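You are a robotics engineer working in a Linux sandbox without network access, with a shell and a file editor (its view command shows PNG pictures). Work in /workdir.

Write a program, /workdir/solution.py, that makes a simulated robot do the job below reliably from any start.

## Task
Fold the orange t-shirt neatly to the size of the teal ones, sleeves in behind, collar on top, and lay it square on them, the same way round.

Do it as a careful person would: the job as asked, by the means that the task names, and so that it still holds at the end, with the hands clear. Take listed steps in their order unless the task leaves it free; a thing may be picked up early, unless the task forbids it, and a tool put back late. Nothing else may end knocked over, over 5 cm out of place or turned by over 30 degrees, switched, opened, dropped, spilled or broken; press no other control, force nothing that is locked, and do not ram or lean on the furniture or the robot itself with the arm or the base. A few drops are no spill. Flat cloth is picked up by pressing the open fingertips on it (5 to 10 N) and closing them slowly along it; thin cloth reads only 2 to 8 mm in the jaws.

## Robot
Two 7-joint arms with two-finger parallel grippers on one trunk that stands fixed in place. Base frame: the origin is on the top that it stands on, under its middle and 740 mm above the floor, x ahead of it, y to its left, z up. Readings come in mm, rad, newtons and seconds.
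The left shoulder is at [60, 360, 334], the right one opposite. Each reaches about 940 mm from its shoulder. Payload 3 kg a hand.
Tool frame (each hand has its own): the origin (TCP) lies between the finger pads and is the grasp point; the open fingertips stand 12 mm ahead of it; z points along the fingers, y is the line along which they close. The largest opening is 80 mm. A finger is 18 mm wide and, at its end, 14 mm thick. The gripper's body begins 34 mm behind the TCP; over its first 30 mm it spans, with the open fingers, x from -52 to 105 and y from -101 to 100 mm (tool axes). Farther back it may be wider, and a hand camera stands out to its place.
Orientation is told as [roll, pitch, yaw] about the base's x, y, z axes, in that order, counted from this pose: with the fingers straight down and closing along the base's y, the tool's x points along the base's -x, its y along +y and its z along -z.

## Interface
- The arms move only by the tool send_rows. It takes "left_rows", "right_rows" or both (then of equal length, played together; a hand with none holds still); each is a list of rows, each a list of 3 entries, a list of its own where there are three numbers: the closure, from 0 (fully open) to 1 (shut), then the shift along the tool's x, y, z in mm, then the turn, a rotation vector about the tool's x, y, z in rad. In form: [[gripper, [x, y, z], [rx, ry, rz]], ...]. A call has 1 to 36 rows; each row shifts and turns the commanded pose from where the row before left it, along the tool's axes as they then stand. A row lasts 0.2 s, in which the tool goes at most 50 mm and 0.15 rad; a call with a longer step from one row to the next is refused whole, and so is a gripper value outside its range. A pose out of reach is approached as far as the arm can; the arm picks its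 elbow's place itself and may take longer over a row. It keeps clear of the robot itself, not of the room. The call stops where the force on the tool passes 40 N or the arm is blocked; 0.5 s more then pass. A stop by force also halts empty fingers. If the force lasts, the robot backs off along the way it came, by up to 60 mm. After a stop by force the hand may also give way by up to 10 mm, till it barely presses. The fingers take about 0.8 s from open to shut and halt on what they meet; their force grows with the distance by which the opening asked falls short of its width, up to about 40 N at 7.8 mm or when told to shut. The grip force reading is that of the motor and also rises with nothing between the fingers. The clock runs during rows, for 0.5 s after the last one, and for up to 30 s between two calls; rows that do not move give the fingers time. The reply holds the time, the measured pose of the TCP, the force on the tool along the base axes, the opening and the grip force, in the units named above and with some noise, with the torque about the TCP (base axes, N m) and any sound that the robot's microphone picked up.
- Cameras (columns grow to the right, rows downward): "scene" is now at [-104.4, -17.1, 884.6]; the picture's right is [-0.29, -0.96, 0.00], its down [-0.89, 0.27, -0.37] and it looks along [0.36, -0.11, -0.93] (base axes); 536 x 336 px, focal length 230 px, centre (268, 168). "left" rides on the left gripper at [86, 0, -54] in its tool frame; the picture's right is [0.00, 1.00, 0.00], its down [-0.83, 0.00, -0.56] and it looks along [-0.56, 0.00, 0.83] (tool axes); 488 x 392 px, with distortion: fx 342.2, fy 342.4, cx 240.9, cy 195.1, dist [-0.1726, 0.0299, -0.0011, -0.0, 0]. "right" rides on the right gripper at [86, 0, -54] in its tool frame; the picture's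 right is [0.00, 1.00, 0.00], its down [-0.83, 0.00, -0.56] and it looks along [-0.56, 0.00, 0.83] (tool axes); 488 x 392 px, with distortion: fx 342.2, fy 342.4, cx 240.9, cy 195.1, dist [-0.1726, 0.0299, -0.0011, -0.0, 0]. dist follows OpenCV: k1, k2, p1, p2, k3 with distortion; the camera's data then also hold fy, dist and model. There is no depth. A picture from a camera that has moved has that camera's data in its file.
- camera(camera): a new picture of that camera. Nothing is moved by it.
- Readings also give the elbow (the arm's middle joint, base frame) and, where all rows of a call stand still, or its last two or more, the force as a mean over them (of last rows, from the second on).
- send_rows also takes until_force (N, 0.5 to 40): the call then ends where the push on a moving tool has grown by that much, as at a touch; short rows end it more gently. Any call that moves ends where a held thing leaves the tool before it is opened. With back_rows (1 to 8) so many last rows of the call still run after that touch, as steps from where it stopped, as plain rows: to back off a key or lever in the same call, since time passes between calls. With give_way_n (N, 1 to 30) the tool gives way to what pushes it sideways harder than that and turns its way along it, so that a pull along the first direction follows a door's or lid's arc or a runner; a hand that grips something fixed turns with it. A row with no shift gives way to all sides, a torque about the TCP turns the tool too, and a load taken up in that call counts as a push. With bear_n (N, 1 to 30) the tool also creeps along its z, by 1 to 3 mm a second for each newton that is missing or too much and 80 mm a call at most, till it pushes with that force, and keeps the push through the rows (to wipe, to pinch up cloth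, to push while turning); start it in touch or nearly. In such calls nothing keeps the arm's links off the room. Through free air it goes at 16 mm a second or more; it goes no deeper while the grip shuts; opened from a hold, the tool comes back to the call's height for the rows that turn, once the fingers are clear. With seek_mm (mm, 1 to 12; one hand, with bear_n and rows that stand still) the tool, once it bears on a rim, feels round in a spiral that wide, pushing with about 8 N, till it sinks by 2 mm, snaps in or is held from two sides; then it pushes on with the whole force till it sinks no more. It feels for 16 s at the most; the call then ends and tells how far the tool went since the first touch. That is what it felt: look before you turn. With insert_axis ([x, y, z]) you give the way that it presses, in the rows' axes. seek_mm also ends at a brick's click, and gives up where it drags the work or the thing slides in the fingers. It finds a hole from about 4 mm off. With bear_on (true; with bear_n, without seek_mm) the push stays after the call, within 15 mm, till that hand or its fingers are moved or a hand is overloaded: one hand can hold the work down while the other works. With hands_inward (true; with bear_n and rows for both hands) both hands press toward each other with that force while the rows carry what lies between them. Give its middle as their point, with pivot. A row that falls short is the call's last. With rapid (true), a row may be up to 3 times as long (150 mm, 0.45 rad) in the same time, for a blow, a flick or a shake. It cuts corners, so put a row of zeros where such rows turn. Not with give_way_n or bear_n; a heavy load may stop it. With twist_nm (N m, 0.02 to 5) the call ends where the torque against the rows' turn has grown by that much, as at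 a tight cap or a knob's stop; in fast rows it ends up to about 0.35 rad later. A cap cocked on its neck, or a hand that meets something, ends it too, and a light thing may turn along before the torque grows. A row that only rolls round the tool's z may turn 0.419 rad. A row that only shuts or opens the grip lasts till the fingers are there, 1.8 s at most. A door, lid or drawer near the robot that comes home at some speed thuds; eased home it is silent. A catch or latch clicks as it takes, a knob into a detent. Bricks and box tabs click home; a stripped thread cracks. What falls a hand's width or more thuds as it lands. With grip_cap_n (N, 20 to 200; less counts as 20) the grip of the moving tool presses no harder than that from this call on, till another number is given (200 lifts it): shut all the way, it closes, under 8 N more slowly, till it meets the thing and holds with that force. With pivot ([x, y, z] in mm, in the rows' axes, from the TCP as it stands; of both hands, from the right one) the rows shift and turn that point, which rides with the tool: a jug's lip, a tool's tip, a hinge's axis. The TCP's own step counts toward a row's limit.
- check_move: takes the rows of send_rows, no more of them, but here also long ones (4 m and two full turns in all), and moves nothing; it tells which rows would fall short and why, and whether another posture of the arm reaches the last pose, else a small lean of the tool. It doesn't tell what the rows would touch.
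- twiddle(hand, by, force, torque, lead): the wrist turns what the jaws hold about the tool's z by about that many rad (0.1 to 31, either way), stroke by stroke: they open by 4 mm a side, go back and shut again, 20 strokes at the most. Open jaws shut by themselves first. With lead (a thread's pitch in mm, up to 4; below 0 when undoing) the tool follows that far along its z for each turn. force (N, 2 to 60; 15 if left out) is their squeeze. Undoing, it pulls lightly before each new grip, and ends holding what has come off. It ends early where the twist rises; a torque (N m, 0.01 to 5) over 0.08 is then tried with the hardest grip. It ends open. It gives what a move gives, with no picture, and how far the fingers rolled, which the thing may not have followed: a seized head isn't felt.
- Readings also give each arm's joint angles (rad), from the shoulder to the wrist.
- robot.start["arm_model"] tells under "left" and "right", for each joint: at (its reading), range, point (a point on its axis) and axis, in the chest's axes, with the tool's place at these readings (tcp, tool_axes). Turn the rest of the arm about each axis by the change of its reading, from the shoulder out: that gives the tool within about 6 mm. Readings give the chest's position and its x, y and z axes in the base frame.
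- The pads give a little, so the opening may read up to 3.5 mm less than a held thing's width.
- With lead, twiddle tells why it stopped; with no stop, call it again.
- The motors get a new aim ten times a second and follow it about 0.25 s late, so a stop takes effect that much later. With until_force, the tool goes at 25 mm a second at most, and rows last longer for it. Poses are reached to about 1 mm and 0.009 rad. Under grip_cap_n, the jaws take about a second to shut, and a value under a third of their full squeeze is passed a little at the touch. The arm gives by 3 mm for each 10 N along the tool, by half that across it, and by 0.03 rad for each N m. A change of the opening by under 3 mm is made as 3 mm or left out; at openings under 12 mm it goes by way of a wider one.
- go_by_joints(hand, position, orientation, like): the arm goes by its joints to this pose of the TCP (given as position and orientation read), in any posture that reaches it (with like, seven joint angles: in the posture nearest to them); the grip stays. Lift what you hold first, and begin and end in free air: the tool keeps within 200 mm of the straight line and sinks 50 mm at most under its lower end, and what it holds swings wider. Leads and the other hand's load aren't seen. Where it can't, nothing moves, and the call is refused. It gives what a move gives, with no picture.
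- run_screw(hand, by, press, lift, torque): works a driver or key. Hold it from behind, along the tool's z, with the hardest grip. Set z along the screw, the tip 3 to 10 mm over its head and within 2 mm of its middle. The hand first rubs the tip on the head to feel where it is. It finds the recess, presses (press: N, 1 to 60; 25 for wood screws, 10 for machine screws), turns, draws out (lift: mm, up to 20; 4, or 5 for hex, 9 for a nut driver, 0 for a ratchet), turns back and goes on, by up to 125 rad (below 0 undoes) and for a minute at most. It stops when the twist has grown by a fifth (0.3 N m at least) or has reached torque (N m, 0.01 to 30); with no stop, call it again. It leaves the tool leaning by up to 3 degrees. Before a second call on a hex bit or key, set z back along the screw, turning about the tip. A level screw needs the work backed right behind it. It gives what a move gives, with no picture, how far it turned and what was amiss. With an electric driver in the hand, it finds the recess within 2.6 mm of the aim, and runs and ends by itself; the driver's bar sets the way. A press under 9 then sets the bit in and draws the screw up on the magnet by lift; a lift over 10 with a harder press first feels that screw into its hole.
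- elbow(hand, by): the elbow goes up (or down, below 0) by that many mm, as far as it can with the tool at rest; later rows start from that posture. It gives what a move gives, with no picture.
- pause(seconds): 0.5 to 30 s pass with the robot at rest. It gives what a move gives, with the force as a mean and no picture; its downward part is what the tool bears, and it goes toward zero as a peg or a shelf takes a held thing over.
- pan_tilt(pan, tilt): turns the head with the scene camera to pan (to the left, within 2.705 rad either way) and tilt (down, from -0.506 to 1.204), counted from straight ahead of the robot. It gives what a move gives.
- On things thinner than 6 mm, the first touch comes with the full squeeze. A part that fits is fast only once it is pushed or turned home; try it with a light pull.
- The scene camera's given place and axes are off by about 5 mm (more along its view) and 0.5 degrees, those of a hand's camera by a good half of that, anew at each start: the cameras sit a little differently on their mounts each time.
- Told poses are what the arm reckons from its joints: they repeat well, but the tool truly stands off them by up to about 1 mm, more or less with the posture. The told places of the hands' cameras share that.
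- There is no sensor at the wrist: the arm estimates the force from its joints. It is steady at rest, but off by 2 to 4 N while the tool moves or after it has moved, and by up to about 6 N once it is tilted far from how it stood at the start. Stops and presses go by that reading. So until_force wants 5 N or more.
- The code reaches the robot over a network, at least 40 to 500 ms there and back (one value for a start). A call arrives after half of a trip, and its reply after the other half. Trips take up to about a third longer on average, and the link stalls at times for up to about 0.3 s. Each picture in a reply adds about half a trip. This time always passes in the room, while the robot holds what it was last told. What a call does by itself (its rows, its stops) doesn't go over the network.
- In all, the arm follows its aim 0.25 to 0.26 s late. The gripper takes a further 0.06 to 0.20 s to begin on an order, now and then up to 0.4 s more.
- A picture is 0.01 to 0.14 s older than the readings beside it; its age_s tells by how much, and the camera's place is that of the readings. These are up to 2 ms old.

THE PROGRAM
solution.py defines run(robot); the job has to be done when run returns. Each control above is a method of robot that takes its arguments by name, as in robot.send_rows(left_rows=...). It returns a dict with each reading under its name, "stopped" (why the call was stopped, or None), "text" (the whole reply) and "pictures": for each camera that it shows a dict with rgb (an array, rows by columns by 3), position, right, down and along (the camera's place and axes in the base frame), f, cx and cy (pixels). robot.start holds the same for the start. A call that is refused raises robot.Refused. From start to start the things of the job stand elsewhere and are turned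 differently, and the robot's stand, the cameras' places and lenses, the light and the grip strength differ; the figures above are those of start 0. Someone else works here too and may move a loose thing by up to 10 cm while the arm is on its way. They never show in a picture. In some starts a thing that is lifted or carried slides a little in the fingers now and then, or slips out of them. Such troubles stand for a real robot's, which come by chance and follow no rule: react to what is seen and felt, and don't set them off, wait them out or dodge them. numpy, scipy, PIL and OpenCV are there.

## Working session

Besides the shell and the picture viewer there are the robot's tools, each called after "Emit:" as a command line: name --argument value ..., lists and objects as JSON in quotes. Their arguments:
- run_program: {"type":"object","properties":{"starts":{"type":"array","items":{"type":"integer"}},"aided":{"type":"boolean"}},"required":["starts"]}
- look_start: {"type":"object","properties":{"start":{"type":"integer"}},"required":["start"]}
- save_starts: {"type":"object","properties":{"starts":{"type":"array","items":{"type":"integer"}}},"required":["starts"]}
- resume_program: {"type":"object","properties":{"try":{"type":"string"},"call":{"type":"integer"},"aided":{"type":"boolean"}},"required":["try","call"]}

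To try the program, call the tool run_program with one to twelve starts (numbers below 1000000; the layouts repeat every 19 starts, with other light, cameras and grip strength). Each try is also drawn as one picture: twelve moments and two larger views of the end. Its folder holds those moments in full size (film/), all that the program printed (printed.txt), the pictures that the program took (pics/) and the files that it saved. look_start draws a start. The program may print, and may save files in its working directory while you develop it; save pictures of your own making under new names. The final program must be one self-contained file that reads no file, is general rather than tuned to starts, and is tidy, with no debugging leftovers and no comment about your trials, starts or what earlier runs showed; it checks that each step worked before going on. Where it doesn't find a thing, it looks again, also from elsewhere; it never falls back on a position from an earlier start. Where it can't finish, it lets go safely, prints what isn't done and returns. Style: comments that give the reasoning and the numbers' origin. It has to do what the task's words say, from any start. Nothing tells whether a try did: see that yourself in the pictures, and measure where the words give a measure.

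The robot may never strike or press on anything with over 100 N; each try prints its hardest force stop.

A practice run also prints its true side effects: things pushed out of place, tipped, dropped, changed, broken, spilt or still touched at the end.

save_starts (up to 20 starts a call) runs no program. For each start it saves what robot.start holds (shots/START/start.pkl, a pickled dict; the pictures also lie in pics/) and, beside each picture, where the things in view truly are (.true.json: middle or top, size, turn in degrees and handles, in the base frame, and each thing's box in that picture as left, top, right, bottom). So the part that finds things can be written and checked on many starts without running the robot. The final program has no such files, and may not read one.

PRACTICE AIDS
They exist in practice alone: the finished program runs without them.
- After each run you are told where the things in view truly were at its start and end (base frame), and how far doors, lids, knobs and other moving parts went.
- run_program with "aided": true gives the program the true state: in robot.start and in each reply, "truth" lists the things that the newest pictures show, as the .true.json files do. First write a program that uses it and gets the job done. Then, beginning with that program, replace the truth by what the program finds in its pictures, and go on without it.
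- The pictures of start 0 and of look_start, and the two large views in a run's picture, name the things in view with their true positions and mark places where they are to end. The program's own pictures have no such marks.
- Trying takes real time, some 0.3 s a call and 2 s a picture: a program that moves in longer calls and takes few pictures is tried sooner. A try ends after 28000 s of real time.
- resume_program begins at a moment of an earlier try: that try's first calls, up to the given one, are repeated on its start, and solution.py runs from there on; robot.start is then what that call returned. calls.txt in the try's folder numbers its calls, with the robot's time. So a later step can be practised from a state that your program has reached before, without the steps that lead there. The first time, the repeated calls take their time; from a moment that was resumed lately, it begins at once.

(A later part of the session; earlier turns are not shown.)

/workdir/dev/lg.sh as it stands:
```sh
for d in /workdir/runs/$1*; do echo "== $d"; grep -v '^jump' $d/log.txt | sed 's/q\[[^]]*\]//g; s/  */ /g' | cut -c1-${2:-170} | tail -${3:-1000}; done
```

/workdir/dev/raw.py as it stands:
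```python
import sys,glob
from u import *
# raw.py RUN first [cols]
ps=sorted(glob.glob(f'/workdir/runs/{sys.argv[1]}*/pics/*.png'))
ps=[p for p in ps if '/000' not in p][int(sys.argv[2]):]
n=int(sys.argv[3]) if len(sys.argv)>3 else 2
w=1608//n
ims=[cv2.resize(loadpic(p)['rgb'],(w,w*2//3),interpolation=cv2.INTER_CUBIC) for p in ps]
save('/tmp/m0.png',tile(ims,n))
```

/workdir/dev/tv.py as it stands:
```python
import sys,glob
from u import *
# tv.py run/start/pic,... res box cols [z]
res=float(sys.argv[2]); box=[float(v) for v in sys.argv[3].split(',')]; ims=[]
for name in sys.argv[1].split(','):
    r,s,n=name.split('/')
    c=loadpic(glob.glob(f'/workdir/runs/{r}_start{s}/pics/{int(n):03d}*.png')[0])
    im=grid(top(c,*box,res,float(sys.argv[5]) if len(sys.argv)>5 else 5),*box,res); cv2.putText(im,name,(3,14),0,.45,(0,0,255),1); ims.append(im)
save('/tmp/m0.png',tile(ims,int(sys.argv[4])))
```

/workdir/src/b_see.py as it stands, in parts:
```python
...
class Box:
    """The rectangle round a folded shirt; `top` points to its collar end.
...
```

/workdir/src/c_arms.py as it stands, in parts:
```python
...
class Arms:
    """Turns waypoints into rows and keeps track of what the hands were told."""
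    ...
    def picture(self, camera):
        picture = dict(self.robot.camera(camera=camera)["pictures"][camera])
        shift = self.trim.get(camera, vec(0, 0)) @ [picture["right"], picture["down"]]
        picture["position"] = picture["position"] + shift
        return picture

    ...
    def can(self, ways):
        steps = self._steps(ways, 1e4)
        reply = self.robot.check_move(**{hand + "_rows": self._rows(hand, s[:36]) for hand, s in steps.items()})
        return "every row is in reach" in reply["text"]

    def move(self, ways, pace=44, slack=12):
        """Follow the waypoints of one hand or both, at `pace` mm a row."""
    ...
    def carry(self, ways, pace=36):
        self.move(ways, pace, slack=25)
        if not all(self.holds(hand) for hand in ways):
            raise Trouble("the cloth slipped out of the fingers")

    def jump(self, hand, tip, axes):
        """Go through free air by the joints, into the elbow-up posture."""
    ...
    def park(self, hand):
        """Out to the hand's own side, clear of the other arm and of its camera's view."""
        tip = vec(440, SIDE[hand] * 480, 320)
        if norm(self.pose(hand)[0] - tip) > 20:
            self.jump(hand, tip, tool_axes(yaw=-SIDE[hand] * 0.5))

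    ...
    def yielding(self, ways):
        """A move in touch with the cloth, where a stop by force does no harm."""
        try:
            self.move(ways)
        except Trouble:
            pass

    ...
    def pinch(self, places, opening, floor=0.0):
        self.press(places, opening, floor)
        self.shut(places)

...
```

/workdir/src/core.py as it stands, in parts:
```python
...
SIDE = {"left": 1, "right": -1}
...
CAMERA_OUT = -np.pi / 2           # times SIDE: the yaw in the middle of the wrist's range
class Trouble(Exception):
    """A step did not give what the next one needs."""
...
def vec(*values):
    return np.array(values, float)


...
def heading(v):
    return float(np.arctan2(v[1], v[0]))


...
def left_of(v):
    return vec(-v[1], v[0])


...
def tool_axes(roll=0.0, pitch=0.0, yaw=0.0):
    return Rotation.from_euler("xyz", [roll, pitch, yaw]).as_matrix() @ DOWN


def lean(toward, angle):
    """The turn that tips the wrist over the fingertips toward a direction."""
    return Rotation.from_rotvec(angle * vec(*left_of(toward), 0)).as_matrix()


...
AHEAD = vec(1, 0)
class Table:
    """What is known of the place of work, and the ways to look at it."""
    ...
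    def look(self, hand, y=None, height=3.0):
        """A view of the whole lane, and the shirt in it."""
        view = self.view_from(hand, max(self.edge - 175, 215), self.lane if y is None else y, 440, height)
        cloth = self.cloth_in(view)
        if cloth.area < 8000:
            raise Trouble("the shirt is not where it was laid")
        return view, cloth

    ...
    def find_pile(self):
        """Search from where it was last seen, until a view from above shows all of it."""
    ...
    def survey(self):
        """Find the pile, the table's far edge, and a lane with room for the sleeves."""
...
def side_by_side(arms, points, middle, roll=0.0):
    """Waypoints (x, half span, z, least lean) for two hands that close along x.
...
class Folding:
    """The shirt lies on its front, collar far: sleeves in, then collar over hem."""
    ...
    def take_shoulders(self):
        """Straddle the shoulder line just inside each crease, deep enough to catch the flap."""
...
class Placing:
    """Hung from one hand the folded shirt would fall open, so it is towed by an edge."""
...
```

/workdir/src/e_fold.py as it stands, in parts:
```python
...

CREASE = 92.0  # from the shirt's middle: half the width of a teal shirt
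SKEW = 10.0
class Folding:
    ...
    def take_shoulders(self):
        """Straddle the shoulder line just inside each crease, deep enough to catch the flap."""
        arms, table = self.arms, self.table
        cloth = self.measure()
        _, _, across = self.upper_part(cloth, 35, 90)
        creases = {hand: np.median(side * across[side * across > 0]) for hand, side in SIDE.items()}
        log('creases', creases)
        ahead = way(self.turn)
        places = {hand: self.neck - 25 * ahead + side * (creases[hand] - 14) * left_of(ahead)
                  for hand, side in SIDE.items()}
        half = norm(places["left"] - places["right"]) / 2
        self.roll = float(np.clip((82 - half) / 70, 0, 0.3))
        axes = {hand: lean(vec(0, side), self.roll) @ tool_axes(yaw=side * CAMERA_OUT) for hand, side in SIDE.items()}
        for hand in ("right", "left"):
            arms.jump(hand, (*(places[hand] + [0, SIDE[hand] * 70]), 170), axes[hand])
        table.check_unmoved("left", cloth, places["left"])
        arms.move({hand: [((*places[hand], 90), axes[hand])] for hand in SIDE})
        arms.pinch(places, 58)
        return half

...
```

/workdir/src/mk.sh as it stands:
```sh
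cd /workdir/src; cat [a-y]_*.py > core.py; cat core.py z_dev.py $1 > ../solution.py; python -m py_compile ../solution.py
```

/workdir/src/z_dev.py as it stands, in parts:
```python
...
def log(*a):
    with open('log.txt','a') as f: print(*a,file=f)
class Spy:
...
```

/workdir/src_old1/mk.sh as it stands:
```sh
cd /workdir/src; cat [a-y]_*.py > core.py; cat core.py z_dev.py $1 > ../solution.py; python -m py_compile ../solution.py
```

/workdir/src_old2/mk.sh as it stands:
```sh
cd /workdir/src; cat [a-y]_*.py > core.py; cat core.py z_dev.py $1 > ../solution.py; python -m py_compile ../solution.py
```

View /tmp/m0.png

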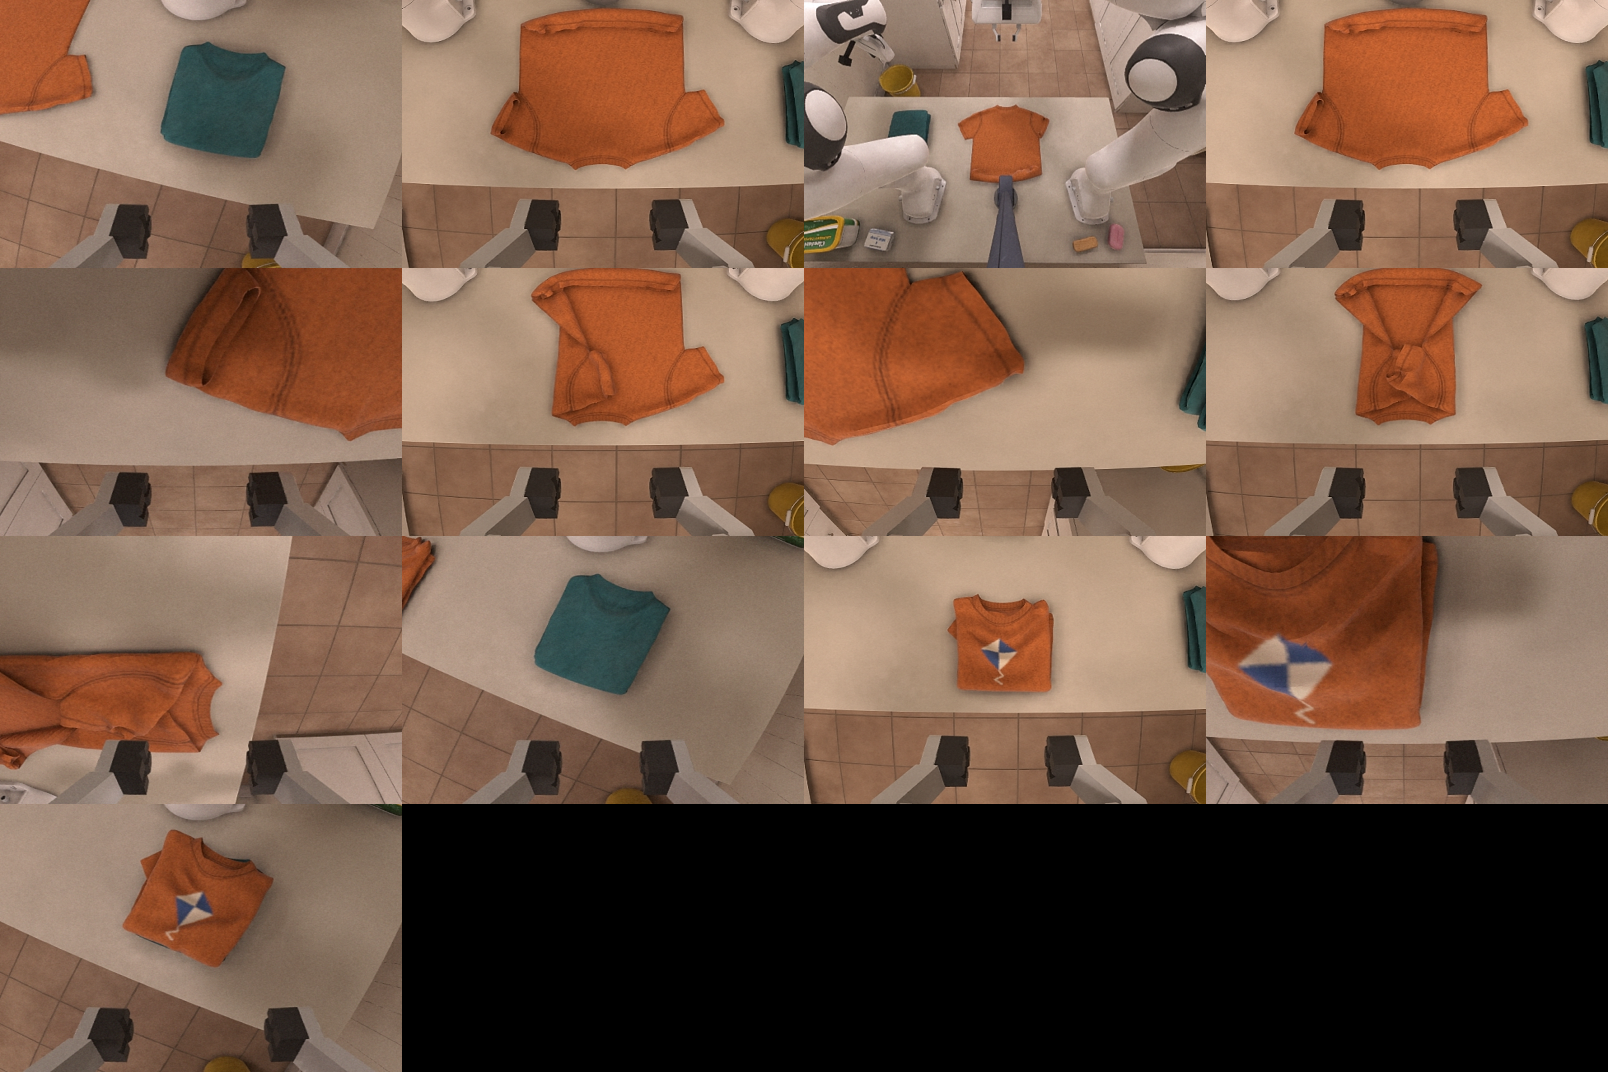

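```bash
cd /workdir; grep -n '' runs/050_start1/calls.txt | sed -n '72,100p' | cut -c1-60; cd src; cat > t4.py <<'E'
class Pile: pass
def run(robot):
    a=Arms(Spy(robot)); t=Table(a); f=Folding(a,t); p=Placing(a,t)
    t.edge,t.free_edge,t.lane=493.,True,0.; t.clear_of_pile=lambda d:0.
    try:
        half=f.take_shoulders(); hem=265; x=a.aim['left'][0][0]
        def go(pts,pace=30):
            a.carry(side_by_side(a,[(hem+x,half,z,tl) for x,z,tl in pts],0.,f.roll),pace); a.picture('scene')
        a.carry(side_by_side(a,[(x-5,half,60),((x+hem)/2+20,half,250)],f.neck[1],f.roll)); a.picture('scene')
        go([(50,450,0),(0,445,0),(0,440,0)],36)
        go([(10,410,0),(70,350,0),(200,240,0),(290,160,0)])
        go([(220,200,0),(170,180,0)])
        go([(100,115,-.2)])
        go([(40,60,-.45),(5,32,-.5)])
        a.yielding({hand: [(None, None, 30.0)] for hand in SIDE})
        a.yielding({hand: [(a.aim[hand][0] + [-20, 0, 0], None, 30.0)] for hand in SIDE})
        a.move({hand: [(a.aim[hand][0] + [0, side * 25, 90], lean(vec(0, side), f.roll) @ tool_axes(yaw=side * CAMERA_OUT))] for hand, side in SIDE.items()}, slack=60)
        _,c=t.look('right',height=10); b=Box(c,-AHEAD); log('box',b.middle,b.length,b.width,b.fill,heading(b.side))
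    except Trouble as e:
        log('TROUBLE',e); a.picture('scene')
E
sh mk.sh t4.py
```

```text
72:72 156.3 s go_by_joints
73:73 156.6 s camera
74:74 159.3 s go_by_joints
75:75 159.5 s check_move
76:76 159.9 s camera
77:77 161.6 s send_rows
78:78 163.1 s send_rows
79:79 170.2 s send_rows
80:80 173.3 s send_rows
81:81 175.9 s send_rows
82:82 178.8 s go_by_joints
83:83 179.0 s camera
84:84 182.6 s go_by_joints
85:85 184.9 s go_by_joints
86:86 185.2 s camera
87:87 186.8 s send_rows
88:88 187.9 s send_rows
89:89 189.5 s send_rows
90:90 191.0 s send_rows
91:91 193.4 s send_rows
92:92 195.9 s send_rows
93:93 200.4 s send_rows
94:94 204.2 s send_rows
95:95 209.9 s send_rows
96:96 210.8 s send_rows
97:97 213.6 s send_rows
98:98 216.3 s go_by_joints
99:99 219.4 s go_by_joints
100:100 219.7 s camera
```

Emit:
resume_program --try "050_start1" --call 82 --aided true

```text
start 1: the program ran to its end; ended at 222 s after 26 calls; force stops 0; side effects: none; picture: runs/051_start1/film.png
truly, at the start (base frame, mm): orange t-shirt middle [226.0, 44.0, 22.0], its own corners (two of the hem, then the upper outer ends) [[281.0, 49.0, 3.0], [220.0, 40.0, 2.0], [216.0, 114.0, 1.0], [228.0, -79.0, 2.0]], the middle of its top edge [171.0, 27.0, 2.0], 22% lying open; folded teal t-shirt middle [289.0, 472.0, 31.0], turned 93.0 degrees; folded teal t-shirt middle [278.0, 466.0, 10.0], turned 91.0 degrees
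truly, at the end (base frame, mm): orange t-shirt middle [340.0, 0.0, 15.0], its own corners (two of the hem, then the upper outer ends) [[252.0, 0.0, 15.0], [254.0, 59.0, 15.0], [327.0, 78.0, 12.0], [325.0, -102.0, 1.0]], the middle of its top edge [239.0, -6.0, 15.0], 27% lying open; folded teal t-shirt middle [289.0, 472.0, 31.0], turned 93.0 degrees; folded teal t-shirt middle [278.0, 466.0, 10.0], turned 91.0 degrees
```

```bash
cd /workdir; sh dev/lg.sh 051; cd dev; python raw.py 051_start1 0 3
```

```text
== /workdir/runs/051_start1
pic right [[149, -110, 25], [140, 122, 9], [346, -27, 25], [374, 25, 15]] [436.0, -2.0, 2.0] 0.5 44.0
collar [448.88888889 2. ] 2.7755575615628914e-16 1.874812056630239 (None, None)
creases {'left': np.float64(94.00000000000001), 'right': np.float64(91.95679034962791)}
pic left [[149, -110, 25], [140, 122, 9], [346, -27, 25], [374, 25, 15]] [436.0, -2.0, 2.0] 0.5 44.0
send t=186.6 r=12 l [424 81 90] F2 g36.3 u40 r [424 -76 90] F-1 g35.5 u40 
send t=187.7 r=15 l [424 82 16] F0 g58.1 u97 r [424 -76 15] F0 g57.7 u96 
send t=189.2 r=27 l [424 82 4] F7 g58.1 u107 r [424 -76 4] F6 g57.7 u105 
send t=190.8 r=42 l [424 82 5] F8 g3.7 u106 r [425 -75 5] F8 g3.3 u105 
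send t=193.2 r=63 l [364 81 250] F-1 g3.3 u-92 r [364 -77 249] F-1 g3.3 u-87 
pic scene [[265, -115, 28], [256, 126, 17], [305, 86, 160], [348, 28, 216]] [373.0, -4.0, 265.0] 0.27 269.0
send t=196.0 r=87 l [265 78 440] F-1 g3.3 u-167 r [265 -79 439] F0 g3.3 u-159 
pic scene [[208, -12, 68], [216, 39, 55], [226, 99, 345], [261, -3, 361]] [275.0, -6.0, 454.0] 0.08 458.0
send t=200.7 r=120 l [555 78 160] F-0 g3.3 u65 r [556 -79 160] F-1 g3.3 u63 
pic scene [[260, -2, 18], [262, 59, 21], [494, 98, 76], [529, -2, 84]] [565.0, -6.0, 175.0] 0.37 179.0
send t=202.8 r=137 l [435 78 179] F0 g3.3 u-14 r [435 -79 179] F-2 g3.3 u-14 
pic scene [[260, -2, 18], [263, 60, 20], [398, 99, 85], [388, -112, 96]] [445.0, -7.0, 194.0] 0.27 198.0
send t=204.7 r=153 l [365 78 114] F-0 g3.3 u-7 r [365 -79 115] F-0 g3.3 u-7 
pic scene [[260, -2, 18], [264, 60, 20], [344, 72, 18], [335, -94, 18]] [373.0, -6.0, 130.0] 0.26 135.0
send t=206.9 r=174 l [270 78 32] F1 g3.3 u47 r [270 -78 32] F-1 g3.3 u44 
pic scene [[253, 0, 17], [257, 60, 18], [326, 78, 11], [325, -102, 1]] [273.0, -6.0, 50.0] 0.25 58.0
send t=213.0 r=222 l [270 78 32] F0 g30.3 u47 r [270 -78 32] F-1 g30.3 u44 
send t=213.9 r=229 l [251 78 33] F-0 g30.3 u43 r [250 -78 32] F-2 g30.3 u39 
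send t=215.8 r=241 l [250 104 122] F1 g30.3 u-61 r [ 250 -104 121] F-1 g30.3 u-57 
pic right [[252, 0, 15], [254, 59, 15], [327, 78, 12], [325, -102, 1]] [239.0, -6.0, 15.0] 0.27 46.0
box [334.33553005 -0.44953029] 211.94041256826873 204.71294843199144 0.8701234548405681 1.5530551101321417
```

View /tmp/m0.png

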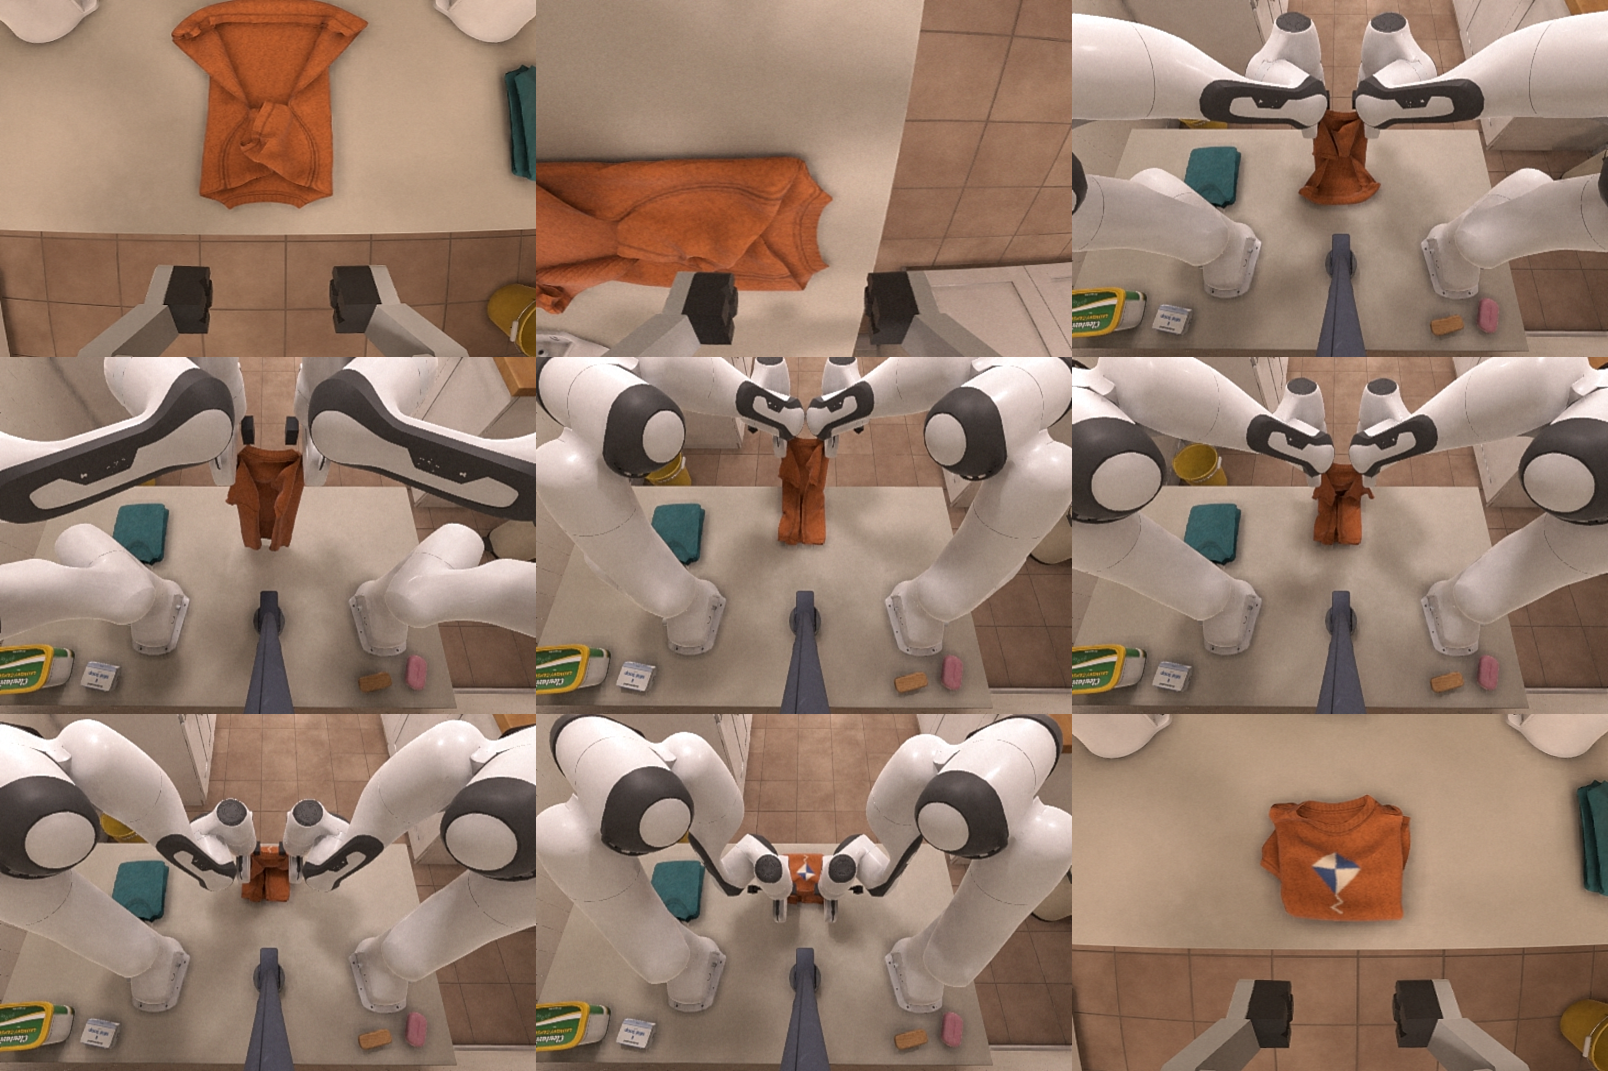

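```bash
cd /workdir/src; python - <<'E'
def sub(fn,a,b,cnt=1):
    s=open(fn).read(); assert a in s,(fn,a); open(fn,'w').write(s.replace(a,b,cnt))
sub('e_fold.py','self.neck - 25 * ahead + side * (creases[hand] - 14) * left_of(ahead)','self.neck - 33 * ahead + side * min(creases[hand] - 14, 62) * left_of(ahead)')
sub('e_fold.py','arms.pinch(places, 58)','arms.pinch(places, 70)')
E
sh mk.sh t4.py
```

```text
(no output)
```

Emit:
resume_program --try "050_start1" --call 82 --aided true

```text
start 1: the program ran to its end; ended at 231 s after 26 calls; force stops 0; side effects: none; picture: runs/052_start1/film.png
truly, at the start (base frame, mm): orange t-shirt middle [226.0, 44.0, 22.0], its own corners (two of the hem, then the upper outer ends) [[281.0, 49.0, 3.0], [220.0, 40.0, 2.0], [216.0, 114.0, 1.0], [228.0, -79.0, 2.0]], the middle of its top edge [171.0, 27.0, 2.0], 22% lying open; folded teal t-shirt middle [289.0, 472.0, 31.0], turned 93.0 degrees; folded teal t-shirt middle [278.0, 466.0, 10.0], turned 91.0 degrees
truly, at the end (base frame, mm): orange t-shirt middle [336.0, -1.0, 15.0], its own corners (two of the hem, then the upper outer ends) [[278.0, -3.0, 12.0], [270.0, 24.0, 6.0], [295.0, 51.0, 14.0], [298.0, -78.0, 1.0]], the middle of its top edge [220.0, -15.0, 2.0], 27% lying open; folded teal t-shirt middle [289.0, 472.0, 31.0], turned 93.0 degrees; folded teal t-shirt middle [278.0, 466.0, 10.0], turned 91.0 degrees
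```

```bash
cd /workdir; sh dev/lg.sh 052; cd dev; python raw.py 052_start1 2 4
```

```text
== /workdir/runs/052_start1
pic right [[149, -110, 25], [140, 122, 9], [346, -27, 25], [374, 25, 15]] [436.0, -2.0, 2.0] 0.5 44.0
collar [449.27272727 2. ] 2.7755575615628914e-16 1.8416532961987508 (None, None)
creases {'left': np.float64(94.00002101204748), 'right': np.float64(91.99452952142497)}
pic left [[149, -110, 25], [140, 122, 9], [346, -27, 25], [374, 25, 15]] [436.0, -2.0, 2.0] 0.5 44.0
send t=189.3 r=16 l [416 64 91] F0 g36.3 u67 r [416 -59 89] F0 g35.5 u28 
send t=190.4 r=19 l [416 64 17] F2 g69.9 u140 r [417 -60 18] F-1 g69.6 u76 
send t=192.0 r=32 l [417 64 6] F7 g70.3 u150 r [417 -60 6] F9 g69.6 u84 
send t=195.2 r=60 l [417 63 6] F9 g4.4 u150 r [416 -59 6] F9 g4.8 u83 
send t=197.5 r=84 l [360 64 249] F0 g4.4 u-165 r [361 -61 250] F-0 g4.4 u-80 
pic scene [[276, -109, 32], [277, 127, 19], [308, -12, 216], [340, 29, 237]] [373.0, -3.0, 246.0] 0.24 274.0
send t=200.4 r=111 l [265 62 440] F2 g4.4 u-270 r [265 -62 440] F-1 g4.4 u-148 
pic scene [[242, 8, 79], [219, 24, 74], [210, -9, 403], [246, 26, 410]] [278.0, -5.0, 436.0] 0.08 464.0
send t=205.0 r=159 l [555 62 160] F1 g4.4 u99 r [555 -62 160] F-0 g4.4 u51 
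pic scene [[287, -2, 15], [279, 25, 10], [506, -13, 124], [528, 28, 127]] [568.0, -5.0, 155.0] 0.34 183.0
send t=207.1 r=185 l [436 62 180] F1 g4.4 u-23 r [436 -62 180] F-2 g4.4 u-15 
pic scene [[287, -2, 15], [279, 25, 10], [365, 35, 136], [387, 16, 127]] [448.0, -5.0, 176.0] 0.23 204.0
send t=209.5 r=209 l [365 62 115] F0 g4.4 u22 r [366 -62 115] F-1 g4.4 u3 
pic scene [[287, -2, 15], [280, 25, 11], [317, 44, 49], [311, -62, 34]] [378.0, -4.0, 113.0] 0.23 139.0
send t=211.6 r=232 l [270 62 32] F1 g4.4 u121 r [270 -62 32] F-1 g4.4 u32 
pic scene [[277, -3, 11], [270, 25, 8], [295, 51, 10], [298, -77, 2]] [285.0, -5.0, 31.0] 0.21 56.0
send t=217.7 r=278 l [270 62 32] F1 g30.3 u121 r [271 -62 32] F-0 g29.6 u32 
send t=218.7 r=285 l [251 62 32] F1 g30.3 u123 r [251 -62 32] F-0 g29.6 u25 
send t=220.8 r=297 l [251 87 122] F-1 g30.3 u-27 r [250 -87 122] F0 g29.6 u-51 
pic right [[278, -3, 12], [270, 24, 6], [295, 51, 14], [298, -78, 1]] [220.0, -15.0, 2.0] 0.27 36.0
box [327.45587699 2.60572117] 230.8816861778766 173.39471899058705 0.9505000331548717 1.6266790042695076
```

View /tmp/m0.png

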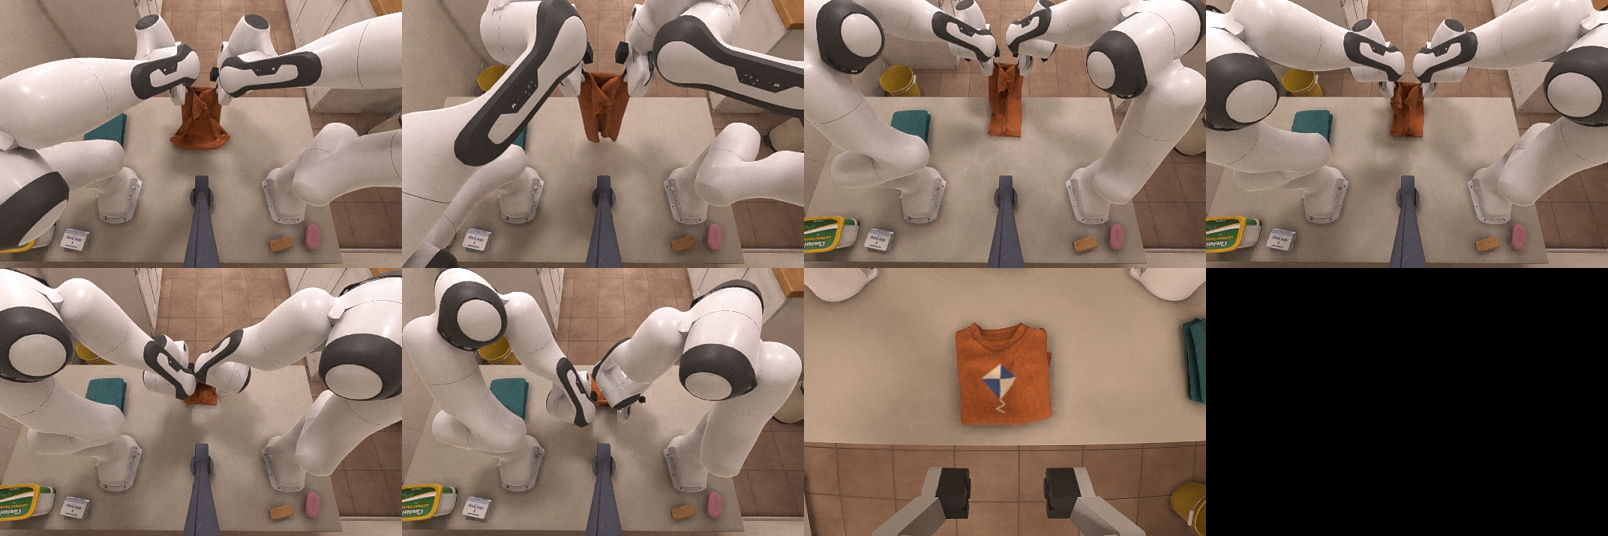

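```bash
cd /workdir; grep -v '^pic' runs/052_start1/log.txt | cut -c1-190; cd dev; ls ../runs/052_start1/pics/*.png | tail -1; python tv.py 052/1/$(ls ../runs/052_start1/pics/*.png | tail -1 | xargs basename | cut -c1-3),050/1/130 0.5 180,480,-150,150 2 10; cp /tmp/m0.png /tmp/m1.png; python tv.py 050/1/145,050/1/127 0.5 140,440,320,620 2 45; python -c "
import cv2,numpy as np
cv2.imwrite('/tmp/m0.png',np.vstack([cv2.imread('/tmp/m1.png'),cv2.imread('/tmp/m0.png')]))"
```

```text
collar [449.27272727   2.        ] 2.7755575615628914e-16 1.8416532961987508 (None, None)
creases {'left': np.float64(94.00002101204748), 'right': np.float64(91.99452952142497)}
jump t=183.0 r=7 r [ 416 -130  170] F-0 g35.5 u-41 q[ 0.8 -0.1 -0.3  2.7  0.5  0.5 -1.5] 
jump t=185.9 r=11 l [416 134 170] F0 g36.3 u-41 q[ 0.9 -0.2 -0.4  2.7  0.4  0.5 -1.4] 
send t=189.3 r=16 l [416  64  91] F0 g36.3 u67 q[-0.1  0.2  0.7  2.6  0.4  0.2 -1.3] r [416 -59  89] F0 g35.5 u28 q[ 0.9  0.2 -0.2  2.5  0.9  0.3 -1.7] 
send t=190.4 r=19 l [416  64  17] F2 g69.9 u140 q[ 0.1  0.5  0.5  2.6  0.3 -0.  -1.3] r [417 -60  18] F-1 g69.6 u76 q[ 0.9  0.4 -0.1  2.4  1.3  0.2 -2.1] 
send t=192.0 r=32 l [417  64   6] F7 g70.3 u150 q[ 0.1  0.5  0.5  2.6  0.2 -0.  -1.3] r [417 -60   6] F9 g69.6 u84 q[ 0.9  0.5 -0.1  2.4  1.3  0.2 -2.1] 
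send t=195.2 r=60 l [417  63   6] F9 g4.4 u150 q[ 0.1  0.5  0.5  2.6  0.2 -0.  -1.3] r [416 -59   6] F9 g4.8 u83 q[ 0.9  0.5 -0.1  2.4  1.3  0.2 -2.1] 
send t=197.5 r=84 l [360  64 249] F0 g4.4 u-165 q[-0.1 -0.5  0.8  2.7  0.8  0.8 -1.5] r [361 -61 250] F-0 g4.4 u-80 q[ 0.9 -0.4 -0.2  2.7  0.3  0.6 -1. ] 
send t=200.4 r=111 l [265  62 440] F2 g4.4 u-270 q[ 0.  -1.   0.6  2.5  0.7  1.5 -1.2] r [265 -62 440] F-1 g4.4 u-148 q[ 0.9 -0.8 -0.   2.5  0.2  1.2 -0.7] 
send t=205.0 r=159 l [555  62 160] F1 g4.4 u99 q[-0.3  0.4  0.8  2.2  0.   0.5 -1.1] r [555 -62 160] F-0 g4.4 u51 q[ 0.8  0.3 -0.3  2.2  0.6  0.6 -1.5] 
send t=207.1 r=185 l [436  62 180] F1 g4.4 u-23 q[-0.4 -0.   1.   2.6  0.6  0.5 -1.4] r [436 -62 180] F-2 g4.4 u-15 q[ 0.9 -0.  -0.2  2.6  0.5  0.5 -1.3] 
send t=209.5 r=209 l [365  62 115] F0 g4.4 u22 q[-0.2  0.1  1.1  2.8  0.5 -0.1 -1.3] r [366 -62 115] F-1 g4.4 u3 q[ 1.   0.1 -0.   2.7  1.2  0.  -1.8] 
send t=211.6 r=232 l [270  62  32] F1 g4.4 u121 q[ 0.1  0.4  0.8  2.9  0.5 -0.4 -1.2] r [270 -62  32] F-1 g4.4 u32 q[ 1.1  0.3  0.   2.6  2.1  0.1 -2.5] 
send t=217.7 r=278 l [270  62  32] F1 g30.3 u121 q[ 0.1  0.4  0.8  2.9  0.5 -0.4 -1.2] r [271 -62  32] F-0 g29.6 u32 q[ 1.1  0.3  0.   2.6  2.1  0.1 -2.5] 
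send t=218.7 r=285 l [251  62  32] F1 g30.3 u123 q[ 0.2  0.4  0.9  2.9  0.5 -0.4 -1.2] r [251 -62  32] F-0 g29.6 u25 q[ 1.2  0.3  0.   2.6  2.2  0.1 -2.6] 
send t=220.8 r=297 l [251  87 122] F-1 g30.3 u-27 q[-1.8  0.2  2.8  3.   0.8  0.1 -1.3] r [250 -87 122] F0 g29.6 u-51 q[ 0.9 -0.2  0.2  3.   1.   0.2 -1.4] 
jump t=226.3 r=303 l [440 480 320] F-1 g30.3 u-142 q[-0.3 -0.5 -0.   2.5  0.   1.1 -0.8] 
jump t=230.2 r=307 r [423   0 439] F1 g29.6 u37 q[0.5 0.2 0.2 1.5 0.3 1.9 0.7] 
box [327.45587699   2.60572117] 230.8816861778766 173.39471899058705 0.9505000331548717 1.6266790042695076
../runs/052_start1/pics/137_right.png
```

View /tmp/m0.png

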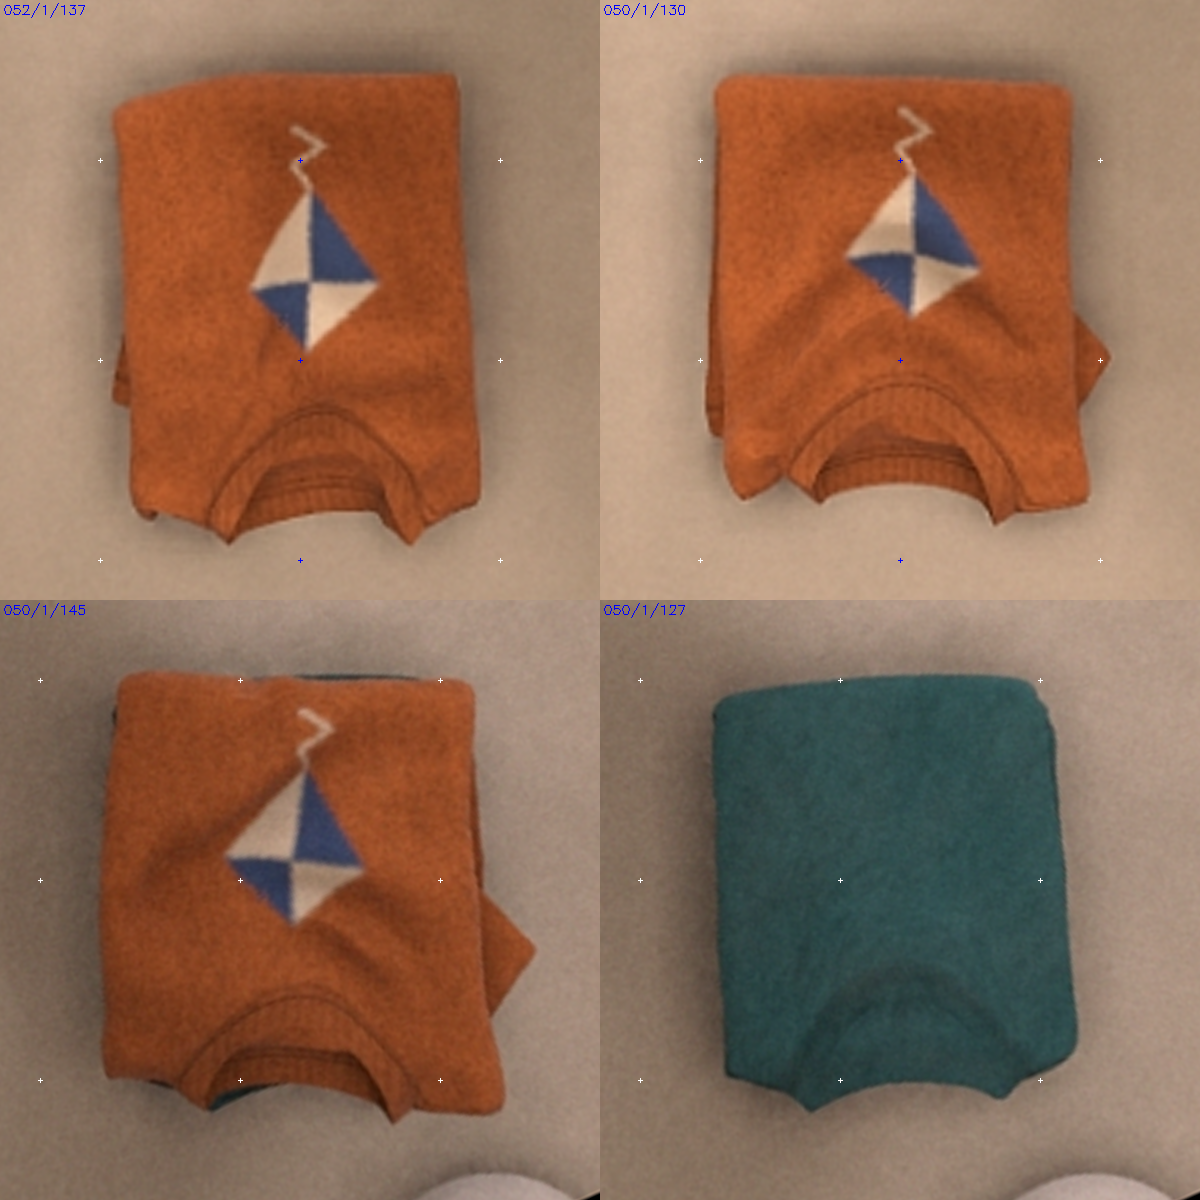

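```bash
cd /workdir/src; python - <<'E'
def sub(fn,a,b,cnt=1):
    s=open(fn).read(); assert a in s,(fn,a); open(fn,'w').write(s.replace(a,b,cnt))
sub('e_fold.py','min(creases[hand] - 14, 62)','min(creases[hand] - 14, 65)')
sub('e_fold.py','CREASE = 92.0','CREASE = 97.0')
E
cat > t5.py <<'E'
def push(a,t,outward,dist,tilt):
    h='left'; pile=t.pile
    start=pile.middle+outward*(pile.length/2+35); end=start-outward*(26+dist)
    yaw=heading(outward)   # camera on the pile's side
    R=lean(outward,tilt)@tool_axes(yaw=yaw)
    log('push',start,end,yaw)
    if not a.jump(h,(*start,130),R):
        R=lean(outward,tilt)@tool_axes(yaw=yaw+np.pi); log('flip')
        if not a.jump(h,(*start,130),R): raise Trouble('no jump')
    w=[((*start,50),None,80.),((*start,12),),((*end,12),),((*(end+25*outward),30),),((*(end+30*outward),130),)]
    log('can',a.can({h:w}))
    a.move({h:w[:2]}); a.move({h:w[2:3]},15); a.picture('scene'); a.move({h:w[3:]},slack=40)
def run(robot):
    a=Arms(Spy(robot)); t=Table(a)
    try:
        t.survey(); log('edge',t.edge,t.free_edge,t.lane,t.pile.middle,heading(t.pile.side))
        top=t.pile.top; d=(min(t.edge-100,265)-t.pile.middle[0])/-top[0]
        a.park('right')
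        push(a,t,top,d,.15)
        t.pile.middle=t.pile.middle-d*top; log('want',t.pile.middle); t.find_pile(); log('pile',t.pile.middle,heading(t.pile.side))
        push(a,t,-t.pile.top,d,.3)
        t.pile.middle=t.pile.middle+d*top; t.find_pile(); log('pile',t.pile.middle,heading(t.pile.side))
    except Trouble as e:
        log('TROUBLE',e); a.picture('scene')
E
sh mk.sh t5.py
```

```text
(no output)
```

Emit:
run_program --starts '[7,14,15]' --aided true

```text
start 7: the program ran to its end; ended at 45 s after 24 calls; force stops 1, the hardest at 40 N; side effects: tee pile was pushed out of place; picture: runs/053_start7/film.png
truly, at the start (base frame, mm): orange t-shirt middle [132.0, 84.0, 22.0], its own corners (two of the hem, then the upper outer ends) [[185.0, 100.0, 3.0], [127.0, 79.0, 2.0], [108.0, 150.0, 1.0], [159.0, -36.0, 2.0]], the middle of its top edge [81.0, 56.0, 2.0], 22% lying open; folded teal t-shirt middle [135.0, 570.0, 31.0], turned 62.0 degrees
truly, at the end (base frame, mm): orange t-shirt middle [132.0, 84.0, 22.0], its own corners (two of the hem, then the upper outer ends) [[185.0, 100.0, 3.0], [127.0, 79.0, 2.0], [108.0, 150.0, 1.0], [159.0, -36.0, 2.0]], the middle of its top edge [81.0, 56.0, 2.0], 22% lying open; folded teal t-shirt middle [211.0, 523.0, 10.0], turned 62.0 degrees; folded teal t-shirt middle [211.0, 531.0, 31.0], turned 65.0 degrees

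start 14: the program ran to its end; ended at 45 s after 24 calls; force stops 1, the hardest at 40 N; side effects: tee pile was pushed out of place; picture: runs/053_start14/film.png
truly, at the start (base frame, mm): orange t-shirt middle [107.0, 114.0, 22.0], its own corners (two of the hem, then the upper outer ends) [[154.0, 144.0, 3.0], [104.0, 108.0, 2.0], [66.0, 171.0, 1.0], [166.0, 6.0, 2.0]], the middle of its top edge [66.0, 73.0, 2.0], 22% lying open; folded teal t-shirt middle [71.0, 583.0, 10.0], turned 68.0 degrees
truly, at the end (base frame, mm): orange t-shirt middle [107.0, 114.0, 22.0], its own corners (two of the hem, then the upper outer ends) [[154.0, 144.0, 3.0], [104.0, 108.0, 2.0], [66.0, 171.0, 1.0], [166.0, 6.0, 2.0]], the middle of its top edge [66.0, 73.0, 2.0], 22% lying open; folded teal t-shirt middle [217.0, 541.0, 10.0], turned 72.0 degrees; folded teal t-shirt middle [216.0, 544.0, 31.0], turned 75.0 degrees

start 15: the program ran to its end; ended at 23 s after 14 calls; force stops 0; side effects: none; picture: runs/053_start15/film.png
truly, at the start (base frame, mm): orange t-shirt middle [202.0, 158.0, 22.0], its own corners (two of the hem, then the upper outer ends) [[257.0, 167.0, 3.0], [197.0, 154.0, 2.0], [187.0, 227.0, 1.0], [213.0, 36.0, 2.0]], the middle of its top edge [148.0, 137.0, 2.0], 22% lying open; folded teal t-shirt middle [167.0, 544.0, 31.0], turned 82.0 degrees; folded teal t-shirt middle [157.0, 548.0, 10.0], turned 80.0 degrees
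truly, at the end (base frame, mm): orange t-shirt middle [202.0, 158.0, 22.0], its own corners (two of the hem, then the upper outer ends) [[257.0, 167.0, 3.0], [197.0, 154.0, 2.0], [187.0, 227.0, 1.0], [213.0, 36.0, 2.0]], the middle of its top edge [148.0, 137.0, 2.0], 22% lying open; folded teal t-shirt middle [167.0, 544.0, 31.0], turned 82.0 degrees; folded teal t-shirt middle [157.0, 548.0, 10.0], turned 80.0 degrees
```

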